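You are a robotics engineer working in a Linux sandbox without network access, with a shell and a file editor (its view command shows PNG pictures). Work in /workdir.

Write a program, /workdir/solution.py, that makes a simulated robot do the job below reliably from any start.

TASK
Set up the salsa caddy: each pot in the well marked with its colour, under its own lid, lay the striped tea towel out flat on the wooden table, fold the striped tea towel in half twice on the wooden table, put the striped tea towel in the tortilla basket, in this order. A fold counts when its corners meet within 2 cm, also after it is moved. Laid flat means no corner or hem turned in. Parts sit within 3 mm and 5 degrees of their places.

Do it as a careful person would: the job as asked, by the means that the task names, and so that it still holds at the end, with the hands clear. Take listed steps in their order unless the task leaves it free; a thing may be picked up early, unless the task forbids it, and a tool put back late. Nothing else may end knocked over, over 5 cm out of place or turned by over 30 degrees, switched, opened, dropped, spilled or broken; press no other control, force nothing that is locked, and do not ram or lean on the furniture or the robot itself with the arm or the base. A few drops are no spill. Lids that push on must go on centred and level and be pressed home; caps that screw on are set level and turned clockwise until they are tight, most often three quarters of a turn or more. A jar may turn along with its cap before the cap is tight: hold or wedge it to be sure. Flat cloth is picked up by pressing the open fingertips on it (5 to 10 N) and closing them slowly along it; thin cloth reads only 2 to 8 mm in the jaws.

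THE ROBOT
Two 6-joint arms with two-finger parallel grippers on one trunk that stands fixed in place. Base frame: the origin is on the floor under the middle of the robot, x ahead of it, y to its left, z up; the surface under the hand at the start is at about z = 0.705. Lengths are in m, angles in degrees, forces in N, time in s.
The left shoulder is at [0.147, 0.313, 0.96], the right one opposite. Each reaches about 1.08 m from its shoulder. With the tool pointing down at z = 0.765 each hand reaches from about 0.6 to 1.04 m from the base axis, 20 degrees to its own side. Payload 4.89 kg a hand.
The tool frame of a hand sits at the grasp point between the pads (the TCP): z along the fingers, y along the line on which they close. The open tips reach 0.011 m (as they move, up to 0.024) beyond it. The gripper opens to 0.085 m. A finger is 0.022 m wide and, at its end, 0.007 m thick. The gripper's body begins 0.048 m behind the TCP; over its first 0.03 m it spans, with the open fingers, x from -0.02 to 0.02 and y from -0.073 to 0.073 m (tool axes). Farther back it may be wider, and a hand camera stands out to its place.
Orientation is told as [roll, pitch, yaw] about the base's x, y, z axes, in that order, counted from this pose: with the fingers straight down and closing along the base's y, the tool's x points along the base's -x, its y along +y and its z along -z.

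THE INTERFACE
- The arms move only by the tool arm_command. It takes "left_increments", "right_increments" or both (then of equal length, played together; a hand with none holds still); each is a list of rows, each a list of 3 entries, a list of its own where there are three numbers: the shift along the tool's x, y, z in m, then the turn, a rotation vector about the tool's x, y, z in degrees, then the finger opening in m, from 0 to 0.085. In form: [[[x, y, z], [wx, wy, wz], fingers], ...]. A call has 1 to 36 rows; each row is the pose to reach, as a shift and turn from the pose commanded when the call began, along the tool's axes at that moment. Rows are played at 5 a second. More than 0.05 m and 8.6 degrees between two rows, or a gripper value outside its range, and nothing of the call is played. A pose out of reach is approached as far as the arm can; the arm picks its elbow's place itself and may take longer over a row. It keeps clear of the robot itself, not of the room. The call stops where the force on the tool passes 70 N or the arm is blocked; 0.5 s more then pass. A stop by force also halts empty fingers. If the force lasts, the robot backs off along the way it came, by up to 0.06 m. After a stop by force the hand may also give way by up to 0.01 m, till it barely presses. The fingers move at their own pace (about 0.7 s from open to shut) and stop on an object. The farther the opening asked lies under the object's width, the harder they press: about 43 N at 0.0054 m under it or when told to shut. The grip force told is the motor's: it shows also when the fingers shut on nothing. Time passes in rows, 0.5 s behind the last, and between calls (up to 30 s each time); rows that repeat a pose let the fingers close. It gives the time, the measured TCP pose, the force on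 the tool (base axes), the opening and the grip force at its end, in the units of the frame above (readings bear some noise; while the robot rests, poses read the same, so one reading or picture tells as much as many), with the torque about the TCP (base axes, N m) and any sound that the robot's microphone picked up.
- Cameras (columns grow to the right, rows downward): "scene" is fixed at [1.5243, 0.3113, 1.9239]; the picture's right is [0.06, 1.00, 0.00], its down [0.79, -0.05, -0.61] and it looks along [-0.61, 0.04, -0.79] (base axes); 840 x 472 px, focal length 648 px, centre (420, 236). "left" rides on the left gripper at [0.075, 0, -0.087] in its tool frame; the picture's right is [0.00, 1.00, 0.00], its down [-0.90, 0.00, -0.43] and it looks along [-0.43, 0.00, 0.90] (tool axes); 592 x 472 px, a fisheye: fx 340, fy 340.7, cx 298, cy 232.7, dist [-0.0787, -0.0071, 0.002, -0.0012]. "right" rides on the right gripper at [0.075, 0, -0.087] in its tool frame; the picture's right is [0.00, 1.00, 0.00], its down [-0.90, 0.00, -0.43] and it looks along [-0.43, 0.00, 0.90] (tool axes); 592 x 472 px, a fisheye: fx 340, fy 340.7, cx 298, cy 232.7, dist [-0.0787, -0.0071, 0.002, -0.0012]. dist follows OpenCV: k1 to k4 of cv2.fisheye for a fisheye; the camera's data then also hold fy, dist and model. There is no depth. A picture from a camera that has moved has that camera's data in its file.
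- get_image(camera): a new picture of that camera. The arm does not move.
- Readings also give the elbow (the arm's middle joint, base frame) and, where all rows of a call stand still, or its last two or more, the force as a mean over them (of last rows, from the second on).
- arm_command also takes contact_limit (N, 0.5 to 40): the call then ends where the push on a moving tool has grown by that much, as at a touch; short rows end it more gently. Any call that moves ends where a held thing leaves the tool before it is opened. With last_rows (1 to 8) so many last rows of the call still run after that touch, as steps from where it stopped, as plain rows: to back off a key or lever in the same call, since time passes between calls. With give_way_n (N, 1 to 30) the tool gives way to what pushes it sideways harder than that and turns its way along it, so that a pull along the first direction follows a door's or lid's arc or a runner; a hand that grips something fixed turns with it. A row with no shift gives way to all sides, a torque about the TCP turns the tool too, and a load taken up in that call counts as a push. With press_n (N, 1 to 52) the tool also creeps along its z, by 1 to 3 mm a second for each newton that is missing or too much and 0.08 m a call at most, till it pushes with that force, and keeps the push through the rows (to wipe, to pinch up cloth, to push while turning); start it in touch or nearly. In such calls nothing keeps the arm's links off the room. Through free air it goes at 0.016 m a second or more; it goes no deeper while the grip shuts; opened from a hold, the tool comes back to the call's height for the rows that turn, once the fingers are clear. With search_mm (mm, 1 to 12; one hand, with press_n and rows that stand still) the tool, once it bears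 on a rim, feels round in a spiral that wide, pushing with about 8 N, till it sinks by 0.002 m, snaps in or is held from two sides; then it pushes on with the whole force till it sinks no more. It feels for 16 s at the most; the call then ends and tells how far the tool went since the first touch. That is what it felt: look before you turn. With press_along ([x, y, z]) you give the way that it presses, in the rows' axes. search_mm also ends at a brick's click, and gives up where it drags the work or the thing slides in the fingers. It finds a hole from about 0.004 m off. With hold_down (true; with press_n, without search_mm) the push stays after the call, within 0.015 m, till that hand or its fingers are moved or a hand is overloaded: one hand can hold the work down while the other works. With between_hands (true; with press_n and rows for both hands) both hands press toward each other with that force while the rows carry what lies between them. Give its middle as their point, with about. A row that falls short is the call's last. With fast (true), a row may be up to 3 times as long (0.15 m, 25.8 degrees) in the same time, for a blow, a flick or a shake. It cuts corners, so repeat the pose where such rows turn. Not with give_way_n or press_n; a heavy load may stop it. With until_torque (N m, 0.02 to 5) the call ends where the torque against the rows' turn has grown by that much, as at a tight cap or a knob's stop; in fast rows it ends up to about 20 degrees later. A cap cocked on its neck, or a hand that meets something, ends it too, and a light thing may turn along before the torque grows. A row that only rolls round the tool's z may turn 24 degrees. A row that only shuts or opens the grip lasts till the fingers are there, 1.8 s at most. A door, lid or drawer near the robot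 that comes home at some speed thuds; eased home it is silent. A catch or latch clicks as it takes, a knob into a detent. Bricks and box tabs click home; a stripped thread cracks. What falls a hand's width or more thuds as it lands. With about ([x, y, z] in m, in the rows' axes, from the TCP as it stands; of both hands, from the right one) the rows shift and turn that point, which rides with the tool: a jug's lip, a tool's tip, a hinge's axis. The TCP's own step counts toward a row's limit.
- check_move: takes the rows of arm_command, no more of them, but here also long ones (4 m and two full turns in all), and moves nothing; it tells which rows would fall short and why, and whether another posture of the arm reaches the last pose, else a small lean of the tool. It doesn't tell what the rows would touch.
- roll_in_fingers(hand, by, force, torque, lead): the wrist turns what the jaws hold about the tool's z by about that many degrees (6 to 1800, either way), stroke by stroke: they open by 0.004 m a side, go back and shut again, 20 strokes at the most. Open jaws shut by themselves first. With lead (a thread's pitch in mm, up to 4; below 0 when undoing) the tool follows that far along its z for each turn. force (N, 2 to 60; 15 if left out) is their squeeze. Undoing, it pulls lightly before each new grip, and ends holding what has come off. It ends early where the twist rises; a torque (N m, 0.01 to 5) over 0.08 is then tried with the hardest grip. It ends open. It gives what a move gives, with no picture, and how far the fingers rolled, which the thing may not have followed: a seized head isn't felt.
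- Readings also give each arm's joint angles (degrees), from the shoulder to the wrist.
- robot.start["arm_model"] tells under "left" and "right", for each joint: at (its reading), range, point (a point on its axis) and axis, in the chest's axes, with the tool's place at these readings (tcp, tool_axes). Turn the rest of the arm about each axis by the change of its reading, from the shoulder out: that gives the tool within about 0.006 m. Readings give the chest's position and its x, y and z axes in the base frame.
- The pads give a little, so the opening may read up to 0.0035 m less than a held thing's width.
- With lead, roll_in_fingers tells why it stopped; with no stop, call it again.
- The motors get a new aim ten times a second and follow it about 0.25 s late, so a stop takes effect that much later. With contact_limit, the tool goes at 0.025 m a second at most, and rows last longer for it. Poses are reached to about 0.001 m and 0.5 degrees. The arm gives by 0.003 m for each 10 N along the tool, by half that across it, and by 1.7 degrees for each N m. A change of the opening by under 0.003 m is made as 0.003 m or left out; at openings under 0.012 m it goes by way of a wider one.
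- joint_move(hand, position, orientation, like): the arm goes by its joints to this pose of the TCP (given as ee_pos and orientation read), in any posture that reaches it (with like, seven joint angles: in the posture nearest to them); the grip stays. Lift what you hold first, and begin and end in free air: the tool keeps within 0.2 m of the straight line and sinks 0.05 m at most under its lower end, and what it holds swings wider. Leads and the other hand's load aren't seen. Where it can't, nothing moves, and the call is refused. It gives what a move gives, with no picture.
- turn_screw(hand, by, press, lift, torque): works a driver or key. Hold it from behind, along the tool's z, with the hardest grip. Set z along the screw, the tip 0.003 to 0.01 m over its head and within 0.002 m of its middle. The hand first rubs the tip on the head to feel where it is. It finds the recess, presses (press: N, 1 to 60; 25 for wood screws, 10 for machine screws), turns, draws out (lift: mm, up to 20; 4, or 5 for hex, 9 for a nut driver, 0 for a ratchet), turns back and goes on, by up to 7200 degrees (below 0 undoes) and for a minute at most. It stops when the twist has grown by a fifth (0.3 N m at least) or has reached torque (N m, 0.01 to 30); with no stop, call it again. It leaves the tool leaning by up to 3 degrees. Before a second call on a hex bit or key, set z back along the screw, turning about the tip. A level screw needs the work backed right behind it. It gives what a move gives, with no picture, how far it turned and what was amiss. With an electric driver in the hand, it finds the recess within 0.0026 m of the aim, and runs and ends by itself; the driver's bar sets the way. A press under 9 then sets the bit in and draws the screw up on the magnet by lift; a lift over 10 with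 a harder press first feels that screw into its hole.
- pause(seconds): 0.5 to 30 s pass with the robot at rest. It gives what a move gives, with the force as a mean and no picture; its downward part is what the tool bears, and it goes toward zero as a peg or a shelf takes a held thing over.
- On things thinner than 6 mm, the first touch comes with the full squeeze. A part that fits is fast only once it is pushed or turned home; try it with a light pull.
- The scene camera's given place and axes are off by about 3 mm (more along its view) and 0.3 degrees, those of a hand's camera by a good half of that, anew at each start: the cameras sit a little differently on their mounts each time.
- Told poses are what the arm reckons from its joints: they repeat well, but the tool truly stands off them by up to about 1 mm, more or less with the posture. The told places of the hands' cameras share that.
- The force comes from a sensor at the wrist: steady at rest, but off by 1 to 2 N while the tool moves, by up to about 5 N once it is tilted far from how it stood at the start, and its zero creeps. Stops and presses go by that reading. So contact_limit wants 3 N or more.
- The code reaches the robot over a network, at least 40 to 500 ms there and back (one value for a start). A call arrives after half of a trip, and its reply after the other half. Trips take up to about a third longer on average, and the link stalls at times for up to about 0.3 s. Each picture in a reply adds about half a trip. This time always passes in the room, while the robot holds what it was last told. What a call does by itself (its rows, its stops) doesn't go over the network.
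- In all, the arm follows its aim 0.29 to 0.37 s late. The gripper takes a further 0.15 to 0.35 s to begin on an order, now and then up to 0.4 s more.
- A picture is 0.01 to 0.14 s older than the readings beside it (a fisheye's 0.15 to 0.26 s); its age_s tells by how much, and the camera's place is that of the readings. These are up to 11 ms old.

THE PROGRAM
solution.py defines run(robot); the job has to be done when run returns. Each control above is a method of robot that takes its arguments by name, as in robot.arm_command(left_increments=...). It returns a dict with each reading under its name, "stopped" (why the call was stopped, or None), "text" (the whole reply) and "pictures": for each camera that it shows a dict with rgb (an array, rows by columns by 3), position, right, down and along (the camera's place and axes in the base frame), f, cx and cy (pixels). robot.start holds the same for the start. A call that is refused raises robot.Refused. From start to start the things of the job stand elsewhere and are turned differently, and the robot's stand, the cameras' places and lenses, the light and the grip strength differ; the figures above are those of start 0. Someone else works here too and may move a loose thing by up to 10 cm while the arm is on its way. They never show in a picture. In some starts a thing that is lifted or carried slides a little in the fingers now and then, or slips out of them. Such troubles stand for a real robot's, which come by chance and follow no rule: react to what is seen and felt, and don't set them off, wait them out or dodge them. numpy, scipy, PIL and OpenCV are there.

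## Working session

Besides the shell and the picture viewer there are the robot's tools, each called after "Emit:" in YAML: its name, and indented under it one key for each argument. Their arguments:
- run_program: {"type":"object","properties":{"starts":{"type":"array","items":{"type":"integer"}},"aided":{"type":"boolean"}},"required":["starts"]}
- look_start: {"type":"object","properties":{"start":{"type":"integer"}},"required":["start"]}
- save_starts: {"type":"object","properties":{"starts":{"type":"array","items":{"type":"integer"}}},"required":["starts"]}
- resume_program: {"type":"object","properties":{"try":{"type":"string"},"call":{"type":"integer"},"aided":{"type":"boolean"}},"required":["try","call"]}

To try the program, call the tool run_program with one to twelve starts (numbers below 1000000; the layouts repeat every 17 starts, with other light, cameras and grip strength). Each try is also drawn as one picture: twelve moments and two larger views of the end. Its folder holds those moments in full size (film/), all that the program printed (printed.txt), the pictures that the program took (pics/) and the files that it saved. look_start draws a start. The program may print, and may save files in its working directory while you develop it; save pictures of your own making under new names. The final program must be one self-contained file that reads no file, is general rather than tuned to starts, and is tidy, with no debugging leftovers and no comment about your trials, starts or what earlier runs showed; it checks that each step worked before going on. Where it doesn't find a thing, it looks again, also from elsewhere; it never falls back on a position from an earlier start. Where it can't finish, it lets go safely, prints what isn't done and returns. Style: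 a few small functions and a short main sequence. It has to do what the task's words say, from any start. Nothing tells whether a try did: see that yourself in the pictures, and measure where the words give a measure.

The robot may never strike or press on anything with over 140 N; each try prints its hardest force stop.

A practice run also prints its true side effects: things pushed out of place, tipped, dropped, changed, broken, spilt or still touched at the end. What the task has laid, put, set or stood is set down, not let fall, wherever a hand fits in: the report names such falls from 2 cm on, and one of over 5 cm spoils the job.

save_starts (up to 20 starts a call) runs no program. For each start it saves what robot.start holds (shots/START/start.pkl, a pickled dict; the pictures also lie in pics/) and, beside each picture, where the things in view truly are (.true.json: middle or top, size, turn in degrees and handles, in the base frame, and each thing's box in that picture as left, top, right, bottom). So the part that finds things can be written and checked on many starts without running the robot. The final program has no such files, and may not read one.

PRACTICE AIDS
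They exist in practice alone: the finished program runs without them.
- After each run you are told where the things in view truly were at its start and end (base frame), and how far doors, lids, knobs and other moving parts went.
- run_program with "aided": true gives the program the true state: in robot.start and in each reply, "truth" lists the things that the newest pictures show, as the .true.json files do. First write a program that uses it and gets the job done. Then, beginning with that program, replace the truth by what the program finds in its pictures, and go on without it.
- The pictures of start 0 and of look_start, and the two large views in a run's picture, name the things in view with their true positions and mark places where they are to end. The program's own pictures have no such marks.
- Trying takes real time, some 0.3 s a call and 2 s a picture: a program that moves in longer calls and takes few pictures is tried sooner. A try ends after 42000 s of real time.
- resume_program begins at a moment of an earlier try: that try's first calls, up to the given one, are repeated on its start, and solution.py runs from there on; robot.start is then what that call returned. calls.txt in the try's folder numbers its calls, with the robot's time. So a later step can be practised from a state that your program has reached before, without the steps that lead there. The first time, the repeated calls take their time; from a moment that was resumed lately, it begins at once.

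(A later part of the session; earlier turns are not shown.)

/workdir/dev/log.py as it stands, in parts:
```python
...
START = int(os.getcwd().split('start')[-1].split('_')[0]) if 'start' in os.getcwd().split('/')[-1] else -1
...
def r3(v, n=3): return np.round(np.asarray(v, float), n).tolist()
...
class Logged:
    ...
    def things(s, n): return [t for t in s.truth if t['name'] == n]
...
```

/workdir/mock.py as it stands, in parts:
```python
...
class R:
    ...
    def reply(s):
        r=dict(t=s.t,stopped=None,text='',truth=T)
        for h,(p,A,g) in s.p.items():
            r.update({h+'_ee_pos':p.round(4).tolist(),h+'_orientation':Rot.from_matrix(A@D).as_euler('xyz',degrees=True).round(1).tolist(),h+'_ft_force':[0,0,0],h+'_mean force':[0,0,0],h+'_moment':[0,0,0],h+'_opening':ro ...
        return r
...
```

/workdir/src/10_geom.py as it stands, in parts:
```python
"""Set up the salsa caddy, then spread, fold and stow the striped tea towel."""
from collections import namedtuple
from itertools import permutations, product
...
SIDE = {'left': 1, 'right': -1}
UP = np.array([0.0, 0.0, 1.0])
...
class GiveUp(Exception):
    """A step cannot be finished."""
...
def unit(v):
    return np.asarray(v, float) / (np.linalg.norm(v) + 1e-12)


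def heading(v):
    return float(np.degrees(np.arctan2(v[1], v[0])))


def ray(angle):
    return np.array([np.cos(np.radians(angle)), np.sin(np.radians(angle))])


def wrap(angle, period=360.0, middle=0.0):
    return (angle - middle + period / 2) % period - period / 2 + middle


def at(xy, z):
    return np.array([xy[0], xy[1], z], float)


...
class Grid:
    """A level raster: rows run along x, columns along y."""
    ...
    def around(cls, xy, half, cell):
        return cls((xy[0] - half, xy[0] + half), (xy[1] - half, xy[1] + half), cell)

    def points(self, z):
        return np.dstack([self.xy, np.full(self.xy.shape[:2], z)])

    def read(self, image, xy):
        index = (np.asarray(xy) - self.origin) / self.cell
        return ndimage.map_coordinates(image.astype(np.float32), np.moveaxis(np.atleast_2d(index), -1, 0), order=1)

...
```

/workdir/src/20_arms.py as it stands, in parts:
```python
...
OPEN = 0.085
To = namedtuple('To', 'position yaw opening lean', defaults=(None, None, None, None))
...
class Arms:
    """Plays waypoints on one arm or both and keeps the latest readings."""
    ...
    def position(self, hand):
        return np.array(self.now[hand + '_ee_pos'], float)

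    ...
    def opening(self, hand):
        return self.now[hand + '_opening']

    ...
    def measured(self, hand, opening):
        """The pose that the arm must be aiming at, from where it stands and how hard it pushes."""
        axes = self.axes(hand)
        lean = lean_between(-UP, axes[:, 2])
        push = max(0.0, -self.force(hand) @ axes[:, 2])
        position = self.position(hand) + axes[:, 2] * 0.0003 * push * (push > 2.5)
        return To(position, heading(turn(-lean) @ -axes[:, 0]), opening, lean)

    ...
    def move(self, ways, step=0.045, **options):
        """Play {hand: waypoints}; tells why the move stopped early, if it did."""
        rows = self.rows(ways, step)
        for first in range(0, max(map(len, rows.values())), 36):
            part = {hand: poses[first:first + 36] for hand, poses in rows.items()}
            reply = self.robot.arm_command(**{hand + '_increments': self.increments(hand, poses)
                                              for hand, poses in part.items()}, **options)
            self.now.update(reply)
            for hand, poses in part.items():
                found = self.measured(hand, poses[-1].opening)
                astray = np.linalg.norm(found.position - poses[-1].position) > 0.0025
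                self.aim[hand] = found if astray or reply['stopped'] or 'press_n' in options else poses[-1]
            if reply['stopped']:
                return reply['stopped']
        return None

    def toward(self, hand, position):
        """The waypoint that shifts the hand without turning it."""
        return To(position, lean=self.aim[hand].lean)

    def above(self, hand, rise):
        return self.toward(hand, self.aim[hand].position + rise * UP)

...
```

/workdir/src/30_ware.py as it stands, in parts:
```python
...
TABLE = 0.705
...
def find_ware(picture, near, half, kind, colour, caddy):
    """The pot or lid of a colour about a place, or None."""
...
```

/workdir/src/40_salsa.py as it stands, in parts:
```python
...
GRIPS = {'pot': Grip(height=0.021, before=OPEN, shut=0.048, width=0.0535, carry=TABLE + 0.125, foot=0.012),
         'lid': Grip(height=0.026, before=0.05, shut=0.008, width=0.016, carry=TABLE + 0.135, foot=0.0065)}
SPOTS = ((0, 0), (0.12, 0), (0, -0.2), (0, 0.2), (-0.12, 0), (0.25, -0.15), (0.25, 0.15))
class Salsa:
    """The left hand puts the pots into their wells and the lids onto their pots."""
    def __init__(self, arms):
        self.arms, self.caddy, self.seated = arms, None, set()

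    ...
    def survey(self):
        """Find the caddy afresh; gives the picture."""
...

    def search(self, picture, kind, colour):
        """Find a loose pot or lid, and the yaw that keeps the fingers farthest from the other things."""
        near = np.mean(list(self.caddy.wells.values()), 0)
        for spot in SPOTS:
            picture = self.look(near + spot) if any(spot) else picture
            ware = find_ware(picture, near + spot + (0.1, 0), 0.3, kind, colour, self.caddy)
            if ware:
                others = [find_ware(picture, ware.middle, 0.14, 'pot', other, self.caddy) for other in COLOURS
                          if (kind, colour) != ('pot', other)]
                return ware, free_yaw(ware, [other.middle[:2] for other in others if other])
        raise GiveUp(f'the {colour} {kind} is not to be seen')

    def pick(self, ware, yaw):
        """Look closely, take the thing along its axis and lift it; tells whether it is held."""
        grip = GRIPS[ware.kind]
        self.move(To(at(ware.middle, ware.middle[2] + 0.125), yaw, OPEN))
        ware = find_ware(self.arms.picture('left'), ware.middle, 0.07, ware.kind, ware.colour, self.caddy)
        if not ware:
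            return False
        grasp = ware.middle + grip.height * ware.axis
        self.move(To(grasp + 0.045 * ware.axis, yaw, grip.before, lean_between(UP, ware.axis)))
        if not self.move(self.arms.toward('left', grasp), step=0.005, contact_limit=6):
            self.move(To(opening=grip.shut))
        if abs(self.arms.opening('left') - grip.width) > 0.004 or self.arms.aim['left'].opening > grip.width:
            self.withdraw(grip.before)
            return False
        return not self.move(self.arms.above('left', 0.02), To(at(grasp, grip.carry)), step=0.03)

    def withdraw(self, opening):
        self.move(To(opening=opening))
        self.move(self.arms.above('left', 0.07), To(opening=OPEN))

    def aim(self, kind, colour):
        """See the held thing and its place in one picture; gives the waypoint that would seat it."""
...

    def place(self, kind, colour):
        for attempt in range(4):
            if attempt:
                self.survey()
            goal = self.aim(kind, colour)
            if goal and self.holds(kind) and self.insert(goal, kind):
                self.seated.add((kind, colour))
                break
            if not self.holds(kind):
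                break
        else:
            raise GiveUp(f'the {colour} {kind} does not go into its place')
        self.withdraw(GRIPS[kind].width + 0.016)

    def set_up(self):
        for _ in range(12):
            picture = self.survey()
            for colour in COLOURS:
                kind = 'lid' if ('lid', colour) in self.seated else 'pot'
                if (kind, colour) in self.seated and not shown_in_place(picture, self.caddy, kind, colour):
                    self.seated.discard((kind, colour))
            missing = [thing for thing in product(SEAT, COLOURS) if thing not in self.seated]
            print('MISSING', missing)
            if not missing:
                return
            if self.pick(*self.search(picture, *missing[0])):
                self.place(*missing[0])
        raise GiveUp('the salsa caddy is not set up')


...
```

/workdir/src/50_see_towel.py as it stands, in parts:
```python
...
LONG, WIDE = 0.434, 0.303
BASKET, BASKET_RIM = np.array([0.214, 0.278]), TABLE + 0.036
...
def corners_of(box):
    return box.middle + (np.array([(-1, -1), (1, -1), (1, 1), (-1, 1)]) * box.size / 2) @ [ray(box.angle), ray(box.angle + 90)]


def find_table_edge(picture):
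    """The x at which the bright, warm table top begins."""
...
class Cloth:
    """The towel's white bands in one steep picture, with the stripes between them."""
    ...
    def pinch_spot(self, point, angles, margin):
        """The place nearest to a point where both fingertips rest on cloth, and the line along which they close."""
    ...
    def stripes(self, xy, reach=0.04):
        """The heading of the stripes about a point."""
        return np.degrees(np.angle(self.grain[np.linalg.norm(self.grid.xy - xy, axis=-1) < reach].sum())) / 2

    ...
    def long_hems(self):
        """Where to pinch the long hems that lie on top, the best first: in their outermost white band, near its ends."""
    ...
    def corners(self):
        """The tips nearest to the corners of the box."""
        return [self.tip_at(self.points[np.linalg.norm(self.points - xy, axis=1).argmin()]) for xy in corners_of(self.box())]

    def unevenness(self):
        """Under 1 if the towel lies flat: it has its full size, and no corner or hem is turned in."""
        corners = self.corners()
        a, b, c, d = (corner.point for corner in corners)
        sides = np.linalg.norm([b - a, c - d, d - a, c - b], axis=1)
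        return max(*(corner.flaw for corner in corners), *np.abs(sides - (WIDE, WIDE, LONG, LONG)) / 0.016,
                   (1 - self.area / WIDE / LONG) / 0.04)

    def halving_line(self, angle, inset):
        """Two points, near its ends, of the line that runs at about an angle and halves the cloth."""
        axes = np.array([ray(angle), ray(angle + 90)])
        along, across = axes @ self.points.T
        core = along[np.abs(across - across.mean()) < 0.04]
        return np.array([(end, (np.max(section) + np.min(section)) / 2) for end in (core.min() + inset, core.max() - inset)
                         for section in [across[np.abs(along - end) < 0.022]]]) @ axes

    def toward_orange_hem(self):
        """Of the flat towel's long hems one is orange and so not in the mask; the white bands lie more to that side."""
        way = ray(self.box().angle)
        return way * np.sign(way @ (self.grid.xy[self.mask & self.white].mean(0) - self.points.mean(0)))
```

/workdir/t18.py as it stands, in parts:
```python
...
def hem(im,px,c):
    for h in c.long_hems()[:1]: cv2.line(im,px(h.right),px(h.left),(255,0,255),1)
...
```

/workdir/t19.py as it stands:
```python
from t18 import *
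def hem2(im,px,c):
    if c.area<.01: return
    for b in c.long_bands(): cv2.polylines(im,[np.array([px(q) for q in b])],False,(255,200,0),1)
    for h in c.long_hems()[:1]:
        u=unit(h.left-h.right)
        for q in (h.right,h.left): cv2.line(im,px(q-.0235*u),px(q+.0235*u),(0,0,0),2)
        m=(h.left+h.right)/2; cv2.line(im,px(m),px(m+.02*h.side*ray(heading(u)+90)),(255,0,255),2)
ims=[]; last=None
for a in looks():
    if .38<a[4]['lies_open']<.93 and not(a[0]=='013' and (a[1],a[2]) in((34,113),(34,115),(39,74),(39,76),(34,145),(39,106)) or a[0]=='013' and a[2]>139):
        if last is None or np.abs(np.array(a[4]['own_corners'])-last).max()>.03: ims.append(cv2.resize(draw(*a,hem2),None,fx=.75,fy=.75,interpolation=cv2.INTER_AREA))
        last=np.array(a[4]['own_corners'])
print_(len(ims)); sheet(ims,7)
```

View /workdir/viz/a.png

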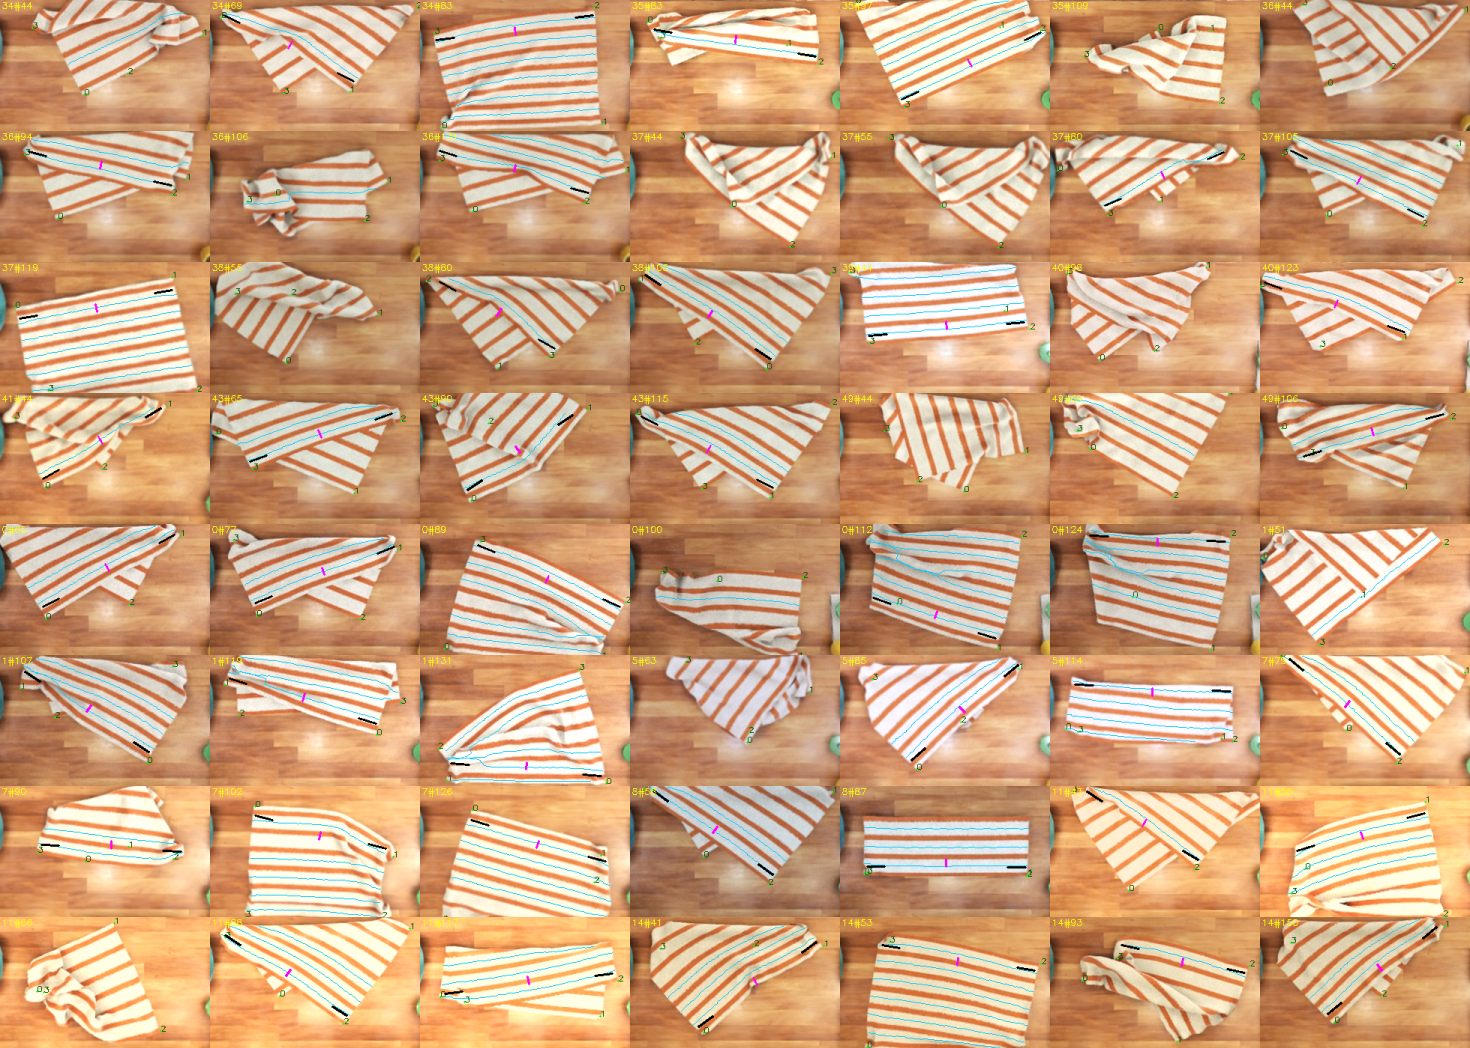

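```bash
cd /workdir; grep -a "^#" runs/014_start41/log.txt | cut -c1-110 | head -5; cp src/60_towel.py dev/old60.py
cat > src/60_towel.py <<'E'


# ---------------------------------------------------------------- handling the towel

PINCH, TOUCH = 0.04, TABLE + 0.026          # the opening for a pinch; the TCP's height with the fingertips on the table
OTHER = {'left': 'right', 'right': 'left'}


class Lost(Exception):
    """The towel is not where, or not as, it should be."""


class Towel:
    """Works on the towel in the room between the table's edge, the caddy and the basket."""

    def __init__(self, arms, caddy):
        wells = np.array(list(caddy.wells.values()))
        self.arms, self.holding, self.basket = arms, set(), None
        self.edge, self.y = wells[:, 0].mean() - 0.14, wells[:, 1].min() - 0.33

    # looking

    def aside(self, hand):
        return To(at((self.edge + 0.12, self.y + 0.42 * SIDE[hand]), 1.08), 0, OPEN)

    def view(self, xy, z=TABLE + 0.455, yaw=0):
        self.arms.move({'left': [To(at(xy, z), yaw, OPEN)], 'right': [self.aside('right')]})
        return self.arms.picture('left')

    def room(self):
        return Grid((self.edge, self.edge + 0.36), (self.y - 0.275, self.y + 0.275), 0.002)

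    def look(self):
        """The towel on the table; it is fetched there if it lies in the basket."""
        for shift in ((0, 0), (0, 0), (0.05, 0.1), (0.05, -0.1)):
            cloth = Cloth(self.view(np.add((self.edge + 0.175, self.y), shift)), self.room())
            if cloth.area > 0.008:
                return cloth
            self.fetch(self.look_in_basket())
        raise GiveUp('the towel is not to be seen')

    def look_in_basket(self):
        middle = self.basket.middle
        return Cloth(self.view(middle - (0.04, 0), TABLE + 0.4), Grid.around(middle, 0.2, 0.002), TABLE + 0.01)

    def fold_line(self, cloth, angle, inset):
        """Look again with the camera turned round, which cancels its errors; gives both ends of the halving line."""
        again = Cloth(self.view(cloth.box().middle, yaw=150), self.room())
        if abs(again.area - cloth.area) > 0.1 * cloth.area:
            raise Lost
        lines = [view.halving_line(view.box().angle + angle, inset) for view in (cloth, again)]
        return np.mean(lines, 0) if np.abs(lines[0] - lines[1]).max() < 0.015 else lines[1]

    def find_edge(self):
        for shift in (0, -0.08, 0.08):
            edge = find_table_edge(self.view((self.edge + 0.175 + shift, self.y)))
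            if edge:
                return edge + 0.004
        raise GiveUp("the table's edge is not to be seen")

    def find_basket(self):
        for shift in ((0, 0), (-0.05, 0.15), (-0.05, -0.15)):
            near = np.add((self.edge + 0.46, self.y + 0.07), shift)
            basket = find_basket(self.view(near - (0.04, 0), TABLE + 0.345), near)
            if basket:
                return basket._replace(middle=basket.middle + 0.006)
        raise GiveUp('the tortilla basket is not to be seen')

    def make_room(self):
        """Square the basket up and ease it back a little if the towel would not fit before it."""
        self.edge, self.basket, arms = self.find_edge(), self.find_basket(), self.arms
        for _ in range(2):
            basket = self.basket
            if corners_of(basket)[:, 0].min() > self.edge + WIDE + 0.06:
                break
            wall = (BASKET[1] + 0.006) / 2
            grasp = at(basket.middle + wall * ray(basket.angle + 90), TABLE + 0.04)
            goal = at(basket.middle + (np.clip(self.edge + 0.495 - basket.middle[0], 0, 0.035), wall), grasp[2])
            arms.move({'left': [To(grasp + 0.1 * UP, basket.angle, 0.055), To(grasp + 0.035 * UP)]})
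            if not arms.move({'left': [To(grasp)]}, step=0.005, contact_limit=5):
                arms.move({'left': [To(opening=0.002)]})
                if 0.003 < arms.opening('left') < 0.02:
                    arms.move({'left': [To(goal, 0)]}, step=0.008)
                arms.move({'left': [To(opening=0.04)]})
            arms.move({'left': [arms.above('left', 0.08)]})
            self.basket = self.find_basket()

    # taking hold, carrying and letting go

    def holds(self, hand):
        return self.arms.opening(hand) > 0.0004

    def carry(self, ways, step=0.035):
        if self.arms.move(ways, step) or not all(map(self.holds, self.holding)):
            raise Lost

    def pinch(self, spots, draw=0.0, force=6, opening=PINCH):
        """Gather cloth at {hand: waypoint}; meanwhile the hands may draw inward, so that the inner fingers stay put."""
        arms = self.arms
        self.carry({hand: [spot._replace(position=at(spot.position, TOUCH + rise), opening=opening) for rise in (0.13, 0.04)]
                    for hand, spot in spots.items()}, 0.045)
        arms.move({hand: [arms.above(hand, -0.048)] for hand in spots}, step=0.005, contact_limit=4)
        if max(arms.position(hand)[2] for hand in spots) < TOUCH + 0.022:
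            arms.move({hand: [To(), To()] for hand in spots}, press_n=force)
            arms.move({hand: [arms.toward(hand, arms.aim[hand].position - draw * SIDE[hand] * at(ray(spot.yaw + 90), 0))._replace(opening=0.012)]
                       for hand, spot in spots.items()}, step=0.004, press_n=force)
            arms.move({hand: [arms.above(hand, 0.003)._replace(opening=0)] for hand in spots})
        arms.move({hand: [arms.above(hand, 0.03)] for hand in spots}, step=0.015)
        self.holding |= {hand for hand in spots if self.holds(hand) and arms.aim[hand].opening == 0}
        return self.holding >= set(spots)

    def abreast(self, span, *way, opening=None):
        """Waypoints (distance from the table's edge, height) for both hands, side by side."""
        return {hand: [To(at((max(self.edge + x, 0.31), self.y + span / 2 * side), TOUCH + rise), 0, opening) for x, rise in way]
                for hand, side in SIDE.items()}

    def stretch(self, height, most):
        """Hold the towel up between the hands and part them till it is taut; gives the span."""
        def span():
            return np.linalg.norm(self.arms.position('left') - self.arms.position('right'))
        self.carry(self.abreast(np.clip(span() - 0.015, 0.17, most), (0.18, height)))
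        self.arms.move(self.abreast(most, (0.18, height)), step=0.005, contact_limit=3)
        if not all(map(self.holds, SIDE)):
            raise Lost
        print('   SPAN', r3(span() - 0.004))
        return span() - 0.004

    def spread(self, span, way, x):
        """Draw the stretched towel down onto the table. The pinched ends land moving inward, so that no tip
        gets under them, and the opening fingers stroke them out again."""
        self.carry(self.abreast(span, *way, (x, 0.025)), 0.03)
        self.carry(self.abreast(span - 0.04, (x + np.copysign(0.02, way[-1][0] - x), 0.002)), 0.008)
        self.arms.move({hand: [To()] + out for hand, out in self.abreast(span + PINCH + 0.012, (x, 0.002), opening=PINCH).items()},
                       step=0.006, press_n=3)
        self.rise()

    def rise(self):
        self.arms.move({hand: [self.arms.above(hand, 0.09)] for hand in self.holding})
        self.holding = set()

    def let_go(self, hands):
        arms = self.arms
        for hand in hands:
            arms.move({hand: [To(opening=PINCH), arms.above(hand, max(0.9 - arms.position(hand)[2], 0)), self.aside(hand)]})
        self.holding -= set(hands)

    def put_down(self):
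        """Lay whatever is still held down in the middle of the room and let go."""
        arms = self.arms
        self.holding = set(filter(self.holds, self.holding))
        self.let_go(sorted(set(SIDE) - self.holding))
        if self.holding:
            way = ((0.1, 1.0), (0.17, TOUCH + 0.015)) if len(self.holding) == 2 else ((-0.08, 1.15), (0.17, TOUCH + 0.015))
            arms.move({hand: [To(at((self.edge + 0.16, self.y + y * SIDE[hand]), z), 0) for y, z in way] for hand in self.holding})
            arms.move({hand: [To(opening=PINCH)] for hand in self.holding})
            self.rise()

    def fetch(self, cloth):
        """Bring the towel from the basket back onto the table."""
        if cloth.area > 0.004:
            if self.pinch({'left': To(cloth.pinch_spot(self.basket.middle, [90], 0.008)[0], 0)}):
                self.arms.move({'left': [self.arms.above('left', 0.35)]})
            self.put_down()

    # laying it out flat

    def take_tip(self, cloth, tip, hand, attempt):
        """Pinch along the stripes or across them: a slanting pinch would crease the corner into a dog-ear."""
        angles = wrap(cloth.stripes(tip.point + 0.03 * tip.inward) + np.array([0, 90]), 180, heading(tip.inward))
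        yaws = sorted(wrap(angles + 90 * SIDE[hand]), key=abs)
        yaws = [wrap(yaws[0], 180) if abs(yaws[0]) > 130 else yaws[0]] + [yaw for yaw in yaws[1:] if abs(yaw) < 110]
        xy, angle = cloth.pinch_spot(tip.point + 0.033 * tip.inward, np.add(yaws, 90), 0.004 + 0.003 * attempt)
        return self.pinch({hand: To(xy, angle - 90)}, force=6 + attempt)

    def take_tail(self, holder):
        """Let the towel hang from one hand, trail its lowest corner over the table and take that with the other hand."""
        hand, side, arms = OTHER[holder], SIDE[holder], self.arms
        start, path = np.array([self.edge + 0.08, self.y - 0.13 * side]), np.array([0.17, 0.35 * side])
        self.carry({holder: [arms.above(holder, 0.15), To(at(start, TOUCH + 0.53), 0), To(), To()], hand: [self.aside(hand)]}, 0.045)
        self.carry({holder: [To(at(start + share * path, TOUCH + rise)) for share, rise in ((0.3, 0.36), (0.75, 0.34), (1, 0.22))]}, 0.03)
        for attempt in range(3):
            self.carry({hand: [To(at(start + (0.1, 0.03 * side), TABLE + 0.32), 0, OPEN)]}, 0.045)
            cloth = Cloth(arms.picture(hand), self.room())
            tip = cloth.area > 0.003 and min(cloth.tips(), key=lambda tip: unit(path) @ tip.point + 0.01 * np.clip(tip.flaw, 1, 3))
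            if not tip or np.linalg.norm(tip.point - arms.position(holder)[:2]) < 0.2:
                self.carry({holder: [To(arms.aim[holder].position + (0.02, 0.015 * side, -0.07))]})
            elif self.take_tip(cloth, tip, hand, attempt):
                return
        raise Lost

    def open_up(self, cloth, attempt):
        """Stretch the towel between opposite corners and lay it down, which brings a long hem to the top."""
        tips = sorted(cloth.tips(), key=lambda tip: np.clip(tip.flaw, 1, 2) + 3 * tip.bulk)
        tip = tips[attempt // 2 % len(tips)]
        holder = 'right' if tip.point[1] < cloth.points[:, 1].mean() else 'left'
        self.arms.move({OTHER[holder]: [self.aside(OTHER[holder])]})
        if not self.take_tip(cloth, tip, holder, attempt % 2):
            raise Lost
        self.take_tail(holder)
        self.spread(self.stretch(0.31, 0.45), [(0.4, 0.3)], 0.07)

    def lay_by_hem(self, hem):
        """Lift the towel by the ends of a long hem and draw it onto the table again, the same face up."""
        if not self.pinch({hand: To(getattr(hem, hand), heading(hem.left - hem.right) - 90) for hand in SIDE}, draw=0.017):
            raise Lost
        high = WIDE + 0.04
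        span = self.stretch(high, LONG - 0.06)
        if hem.side > 0:
            self.spread(span, [(-0.04, high), (-0.04, high - 0.14)], WIDE + 0.002)
        else:
            self.spread(span, [(WIDE + 0.15, high)], 0.048)

    def stroke_out(self, cloth, corner):
        """Push a turned-in corner outward with the closed fingertips."""
        outward = unit(np.sign(corner - cloth.box().middle)) @ [ray(cloth.box().angle), ray(cloth.box().angle + 90)]
        hand = 'left' if outward[1] > 0 else 'right'
        start, yaw = corner - 0.07 * outward, wrap(heading(outward) - 90, 180)
        self.carry({hand: [To(at(start, TOUCH + rise), yaw, 0) for rise in (0.13, 0.005)], OTHER[hand]: [self.aside(OTHER[hand])]})
        self.arms.move({hand: [To(at(corner, TOUCH + 0.003))]}, step=0.005, contact_limit=5)
        self.arms.move({hand: [self.arms.above(hand, 0.09)]})

    def flatten(self):
        passes, failures, stroked = 0, 0, False
        for _ in range(40):
            cloth = self.look()
            print('LOOK', r3([cloth.area / LONG / WIDE, cloth.unevenness()], 2), r3([c.flaw for c in cloth.corners()], 1), r3(cloth.box().size))
            if cloth.unevenness() < 1.15:
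                return cloth
            ears, hems = cloth.dog_ears(), cloth.long_hems()
            try:
                if ears and not stroked:
                    print('DO stroke', len(ears))
                    stroked = True
                    for corner in ears:
                        self.stroke_out(cloth, corner)
                elif hems and passes < 4 and failures < 2:
                    print('DO hem', hems[0].side)
                    passes, stroked = passes + 1, False
                    self.lay_by_hem(hems[failures % len(hems)])
                else:
                    print('DO open')
                    passes, stroked = 0, False
                    self.open_up(cloth, failures)
                failures = 0
            except Lost:
                print('LOST')
                failures += 1
                self.put_down()
        raise GiveUp('the towel does not lie flat')

    # folding and stowing

    def trail(self, ends, way, length, floor=TOUCH, push=0.035):
        """Let the towel hang from its pinched fold, lay it down behind the hands, and push the fold over on leaving."""
        def ways(*steps):
            return {hand: [end._replace(position=at(end.position + ahead * way, floor + rise)) for ahead, rise in steps]
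                    for hand, end in ends.items()}
        arms, high = self.arms, length + 0.03
        self.carry({hand: [arms.above(hand, floor + high - arms.position(hand)[2])] for hand in ends}, 0.025)
        self.carry(ways(*4 * [(-length - 0.07, high)]), 0.025)
        self.carry(ways((-0.025, 0.025), (0, 0.008)), 0.02)
        arms.move({hand: [To(opening=0.02)] for hand in ends})
        arms.move(ways((push, 0.008)), step=0.012)
        self.rise()

    def take_fold(self, spots, **options):
        """Pinch the towel for a fold; a failed pinch is undone on the spot."""
        if self.pinch(spots, **options):
            return True
        self.arms.move({hand: [self.arms.above(hand, -0.025)] for hand in spots}, step=0.015)
        self.let_go(spots)
        return False

    def fold_lengthwise(self, cloth):
        """Lift the towel by both ends of its long middle line, so that the halves hang together."""
        right, left = self.fold_line(cloth, 90, 0.022) + 0.003 * cloth.toward_orange_hem()
        angle, half = heading(left - right), np.linalg.norm(left - right) / 2
        if self.take_fold({'left': To(left, angle), 'right': To(right, angle - 180)}):
            ends = {hand: To(np.array([self.edge + 0.07, self.y + side * half]), 90 * side) for hand, side in SIDE.items()}
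            self.trail(ends, ray(180), WIDE / 2)

    def fold_across(self, cloth):
        """The same by the short middle line, with the hands one behind the other and leaning apart."""
        near, far = self.fold_line(cloth, 0, 0.015)
        angle, half = heading(far - near), np.linalg.norm(far - near) / 2

        def hands(middle, angle):
            return {hand: To(middle + side * half * ray(angle), angle, None, side * 20 * at(ray(angle + 90), 0))
                    for hand, side in SIDE.items()}
        if self.take_fold(hands((near + far) / 2, angle), force=8):
            self.trail(hands(np.array([self.edge + 0.125, self.y + 0.06]), 0), ray(90), LONG / 2)

    def stow(self, cloth):
        """Sweep the last fold up against the inner finger, which pins all layers, and lay the towel into the basket."""
        box = cloth.box()
        if self.take_fold({'left': To(box.middle + 0.107 * ray(box.angle + 90), box.angle)}, draw=0.022, opening=0.056):
            way = ray(self.basket.angle + 90)
            self.trail({'left': To(self.basket.middle + 0.09 * way, self.basket.angle)}, way, LONG / 2, TOUCH + 0.005, 0.02)
            return True
        return False

    def repeat(self, step, cloth, before, after):
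        """Make a fold, again if the pinch failed, and check the shape that it leaves."""
        for _ in range(3):
            step(cloth)
            cloth = self.look()
            print('FOLDED', step.__name__, r3(cloth.box().size), r3(cloth.area / cloth.box().size.prod(), 2))
            if cloth.measures(after):
                return cloth
            if not cloth.measures(before):
                break
        raise Lost

    def put_away(self):
        """Fold the flat towel twice and stow it; begin again from the flat towel whenever that goes wrong."""
        for _ in range(6):
            try:
                cloth = self.repeat(self.fold_lengthwise, self.flatten(), (WIDE, LONG), (WIDE / 2, LONG))
                cloth = self.repeat(self.fold_across, cloth, (WIDE / 2, LONG), (WIDE / 2, LONG / 2))
                for _ in range(3):
                    self.basket = self.find_basket()
                    if self.stow(cloth):
                        break
                    cloth = self.look()
                    if not cloth.measures((WIDE / 2, LONG / 2)):
                        raise Lost
                cloth = self.look_in_basket()
                print('FOLDED stow', r3(cloth.box().size), r3(cloth.area / cloth.box().size.prod(), 2), r3(cloth.box().middle - self.basket.middle))
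                if cloth.measures((WIDE / 2, LONG / 2)) and np.linalg.norm(cloth.box().middle - self.basket.middle) < 0.035:
                    return
                self.fetch(cloth)
            except Lost:
                print('LOST FOLD')
                self.put_down()
        raise GiveUp('the towel is not folded and in the basket')
E
python3 - <<'E'
p='/workdir/src/50_see_towel.py'; s=open(p).read()
s=s.replace('''    def halving_line(self''','''    def measures(self, size):
        """Whether the outline is a well filled rectangle of about this size."""
        found = self.box().size if self.area else np.zeros(2)
        return np.abs(found - size - (0, 0.008)).max() < 0.022 and self.area > 0.9 * found.prod()

    def dog_ears(self):
        """The corners of the box that a towel which otherwise lies flat leaves bare."""
        if not self.measures((WIDE, LONG)):
            return []
        return [xy for xy, tip in zip(corners_of(self.box()), self.corners())
                if tip.flaw > 1.15 and 0.007 < np.linalg.norm(self.points - xy, axis=1).min() < 0.04]

    def halving_line(self''')
open(p,'w').write(s)
p='/workdir/src/20_arms.py'; s=open(p).read()
s=s.replace('''            for hand, poses in part.items():
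                found = self.measured(hand, poses[-1].opening)
                astray = np.linalg.norm(found.position - poses[-1].position) > 0.0025
                self.aim[hand] = found if astray or reply['stopped'] or 'press_n' in options else poses[-1]
            if reply['stopped']:
                return reply['stopped']
''','''            stopped = reply['stopped']
            for hand, poses in part.items():
                found = self.measured(hand, poses[-1].opening)
                astray = np.linalg.norm(found.position - poses[-1].position)
                self.aim[hand] = found if astray > 0.0025 or reply['stopped'] or 'press_n' in options else poses[-1]
                if astray > 0.02 and not options:
                    stopped = stopped or 'fell short'
            if stopped:
                return stopped
''')
open(p,'w').write(s)
p='/workdir/src/40_salsa.py'; s=open(p).read()
s=s.replace('''    def search(self, picture, kind, colour):
        """Find a loose pot or lid, and the yaw that keeps the fingers farthest from the other things."""
        near = np.mean(list(self.caddy.wells.values()), 0)
        for spot in SPOTS:
''','''    def search(self, picture, kind, colour, attempt):
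        """Find a loose pot or lid, and the yaw that keeps the fingers farthest from the other things."""
        near = np.mean(list(self.caddy.wells.values()), 0)
        for spot in np.roll(SPOTS, -(attempt // 2), 0):
''')
s=s.replace('''    def pick(self, ware, yaw):''','''    def look_closely(self, ware, yaw):
        """The thing as it stands now; where it glares, it is looked at from another side."""
        for side in (yaw, yaw - np.copysign(90, yaw)):
            self.move(To(at(ware.middle, ware.middle[2] + 0.125), side, OPEN))
            found = find_ware(self.arms.picture('left'), ware.middle, 0.07, ware.kind, ware.colour, self.caddy)
            if found:
                return found
        return None

    def pick(self, ware, yaw):''')
s=s.replace('''        self.move(To(at(ware.middle, ware.middle[2] + 0.125), yaw, OPEN))
        ware = find_ware(self.arms.picture('left'), ware.middle, 0.07, ware.kind, ware.colour, self.caddy)
        if not ware:
            return False
        grasp = ware.middle + grip.height * ware.axis
''','''        ware = self.look_closely(ware, yaw)
        if not ware:
            return False
        self.origin = grasp = ware.middle + grip.height * ware.axis
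''')
s=s.replace("self.arms, self.caddy, self.seated = arms, None, set()","self.arms, self.caddy, self.seated, self.origin = arms, None, set(), None")
s=s.replace('''        else:
            raise GiveUp(f'the {colour} {kind} does not go into its place')
        self.withdraw(GRIPS[kind].width + 0.016)
''','''        else:
            self.move(To(at(self.origin, GRIPS[kind].carry)))
            self.move(To(self.origin - 0.012 * UP), step=0.005, contact_limit=4)
        self.withdraw(GRIPS[kind].width + 0.016)
''')
s=s.replace('''    def place(self, kind, colour):
''','''    def place(self, kind, colour):
        """Seat the held thing, or else set it back where it stood."""
''')
s=s.replace('''        for _ in range(12):
            picture = self.survey()''','''        attempts = Counter()
        while True:
            picture = self.survey()''')
s=s.replace('''            if self.pick(*self.search(picture, *missing[0])):
                self.place(*missing[0])
        raise GiveUp('the salsa caddy is not set up')
''','''            kind, colour = missing[0]
            if attempts[kind, colour] == 7:
                raise GiveUp(f'the {colour} {kind} does not go into its place')
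            if self.pick(*self.search(picture, kind, colour, attempts[kind, colour])):
                self.place(kind, colour)
            attempts[kind, colour] += 1
''')
open(p,'w').write(s)
p='/workdir/src/10_geom.py'; s=open(p).read()
s=s.replace("from collections import namedtuple","from collections import Counter, namedtuple")
open(p,'w').write(s)
E
cat > src/70_main.py <<'E'


# ---------------------------------------------------------------- the job

def run(robot):
    arms, todo = Arms(robot), ['set up the salsa caddy', 'lay out, fold and stow the tea towel']
    try:
        arms.move({'right': [To([0.45, -0.25, 1.1], 0)], 'left': [To([0.575, 0.58, 1.05], 0)]})
        salsa = Salsa(arms)
        salsa.set_up()
        todo.pop(0)
        towel = Towel(arms, salsa.caddy)
        towel.make_room()
        towel.put_away()
        print('The job is done.')
    except GiveUp as reason:
        print(f"Stopped because {reason}. Not done: {'; '.join(todo)}.")
    arms.move({hand: [arms.above(hand, max(1.05 - arms.position(hand)[2], 0))] for hand in SIDE})
E
cat > dev/full.py <<'E'

# dev wrapper: logs every call, reports truth at the checks; TOWEL_ONLY starts skip the pots
_run = run
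def towel_truth(robot): return (robot.things('striped tea towel') or [None])[0]
def gaps(robot):
    t = towel_truth(robot)
    if not t: return None
    c = np.array(t['own_corners']); d = lambda i, j: round(1000 * np.linalg.norm(c[i] - c[j]))
    return [d(0, 3), d(1, 2), d(0, 1), d(2, 3), d(0, 2), d(1, 3)]
def run(robot):
    global print
    robot = Logged(robot); plain = print
    def print(*a):
        plain(*a)
        if a and a[0] in ('FOLDED', 'FOLDED stow'):
            g = gaps(robot); plain('   GAPS', g)
            if g: builtins.print(f"#{robot.n} {str(a[1])[5:8] if a[0] == 'FOLDED' else 'stow'} {max(g[:2]) if a[1] == 'fold_lengthwise' else max(g)}", end='; ')
        if a and str(a[0]).startswith(('Stopped', 'The job')): builtins.print(*a)
    if TOWEL_ONLY(START): Salsa.set_up = Salsa.survey
    try: _run(robot)
    except TimeUp: builtins.print('TIME UP at', robot.n)
E
cat > dev/cfg.py <<'E'

LIMIT = 6600
TOWEL_ONLY = lambda s: s % 2 == 1
E
cat dev/reach.py; python3 build.py dev/log.py dev/cfg.py dev/full.py && python3 mock.py 9 | tail -5
```

```text
#1 t=116/11 r [0.4657,0.0759,0.738] o=[-0.2,0.1,-49.9] F=[0.3,0.2,-0.2] w=0.0 g=21.2  
#2 t=118/32 r [0.4324,0.0483,0.7373] o=[-0.1,0.1,-49.9] F=[0.5,0.6,-0.7] w=0.0 g=21.6  
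#3 t=120/72 r [0.4327,0.0485,0.7312] o=[-0.1,0.1,-49.9] F=[0.0,-0.2,0.0] w=0.0 g=21.4 {'press_n': 4} 
#4 t=121/100 r [0.4322,0.0483,0.8106] o=[-0.1,0.1,-49.9] F=[-0.1,-0.2,-1.2] w=0.0 g=21.7  
#5 t=123/112 r [0.4323,0.0484,0.8106] o=[-0.1,0.1,-49.9] F=[-0.3,0.1,-1.2] w=0.0 g=21.9  

def run(robot):
    arms = Arms(robot)
    class Fake:
        def __init__(s, ex, yc, w, l): s.c = np.array([ex + .16, yc]); s.w, s.l = w, l; s.area = 1; s.points = s.c[None]
        def box(s): return Box(s.c, 0, np.array([s.w, s.l]))
        def toward_orange_hem(s): return np.zeros(2)
        def halving_line(s, a, inset): return s.c + np.outer((-1, 1), ray(a)) * ((s.l if a > 45 else s.w) / 2 - inset)
        def pinch_spot(s, p, angles, m): return p + .02 * unit(s.c - p), angles[0]
        def tips(s): return [Tip(s.c + d, -unit(d), 0, 0, 1, .2) for d in ((.14, .2), (-.14, -.2), (.14, -.2))]
    global Cloth
    for ex, yc in ((.336, .12), (.336, .27), (.486, .12), (.486, .27)):
        print('layout', ex, yc)
        t = Towel(arms, Caddy({'red': np.array([ex + .14, yc + .33])}, ray(0))); t.far = ex + .34
        f = Fake(ex, yc, WIDE, LONG); Cloth = lambda *a: f
        t.look(); t.open_up(f, 0); t.look(); t.open_up(f, 2)
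        for side in (1, -1):
            t.look(); t.lay_by_hem(f, Hem(f.c + (side * .15, -.217), f.c + (side * .15, .217), side))
        t.look(); t.fold_lengthwise(f); f.w /= 2; t.look(); t.fold_across(f); f.l /= 2; t.look()
        t.stow(f, Box(np.array([ex + .52, yc + .07]), 0, BASKET))
        for h in (['left'], ['right'], SIDE): t.holding = set(h); t.put_down()
def r3(v, n=3): return ''
Stopped because the towel does not lie flat. Not done: lay out, fold and stow the tea towel.
ok, t 1898
```

```bash
cd /workdir && ls && wc -l src/*.py dev/*.py
```

```text
build.py
dev
m.py
mock.py
montage.py
pics
runs
seq.py
shots
solution.py
src
start0
t1.py
t10.py
t11.py
t12.py
t13.py
t14.py
t15.py
t16.py
t17.py
t18.py
t19.py
t2.py
t3.py
t4.py
t5.py
t6.py
t7.py
t8.py
t9.py
tr.py
v.py
viz
   159 src/10_geom.py
   105 src/20_arms.py
   133 src/30_ware.py
   157 src/40_salsa.py
   197 src/50_see_towel.py
   335 src/60_towel.py
    18 src/70_main.py
    69 dev/base.py
    17 dev/cam.py
     3 dev/cfg.py
     8 dev/data7.py
    22 dev/e1.py
    27 dev/e10.py
    11 dev/e11.py
    25 dev/e13.py
    18 dev/e14.py
    23 dev/e2.py
    17 dev/e3.py
    18 dev/e4.py
    44 dev/e6.py
     9 dev/e7.py
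    25 dev/e9.py
    27 dev/flat.py
    21 dev/full.py
    31 dev/kin.py
    34 dev/log.py
    11 dev/logs.py
   259 dev/old60.py
    39 dev/old_cloth.py
    22 dev/reach.py
  1884 total
```

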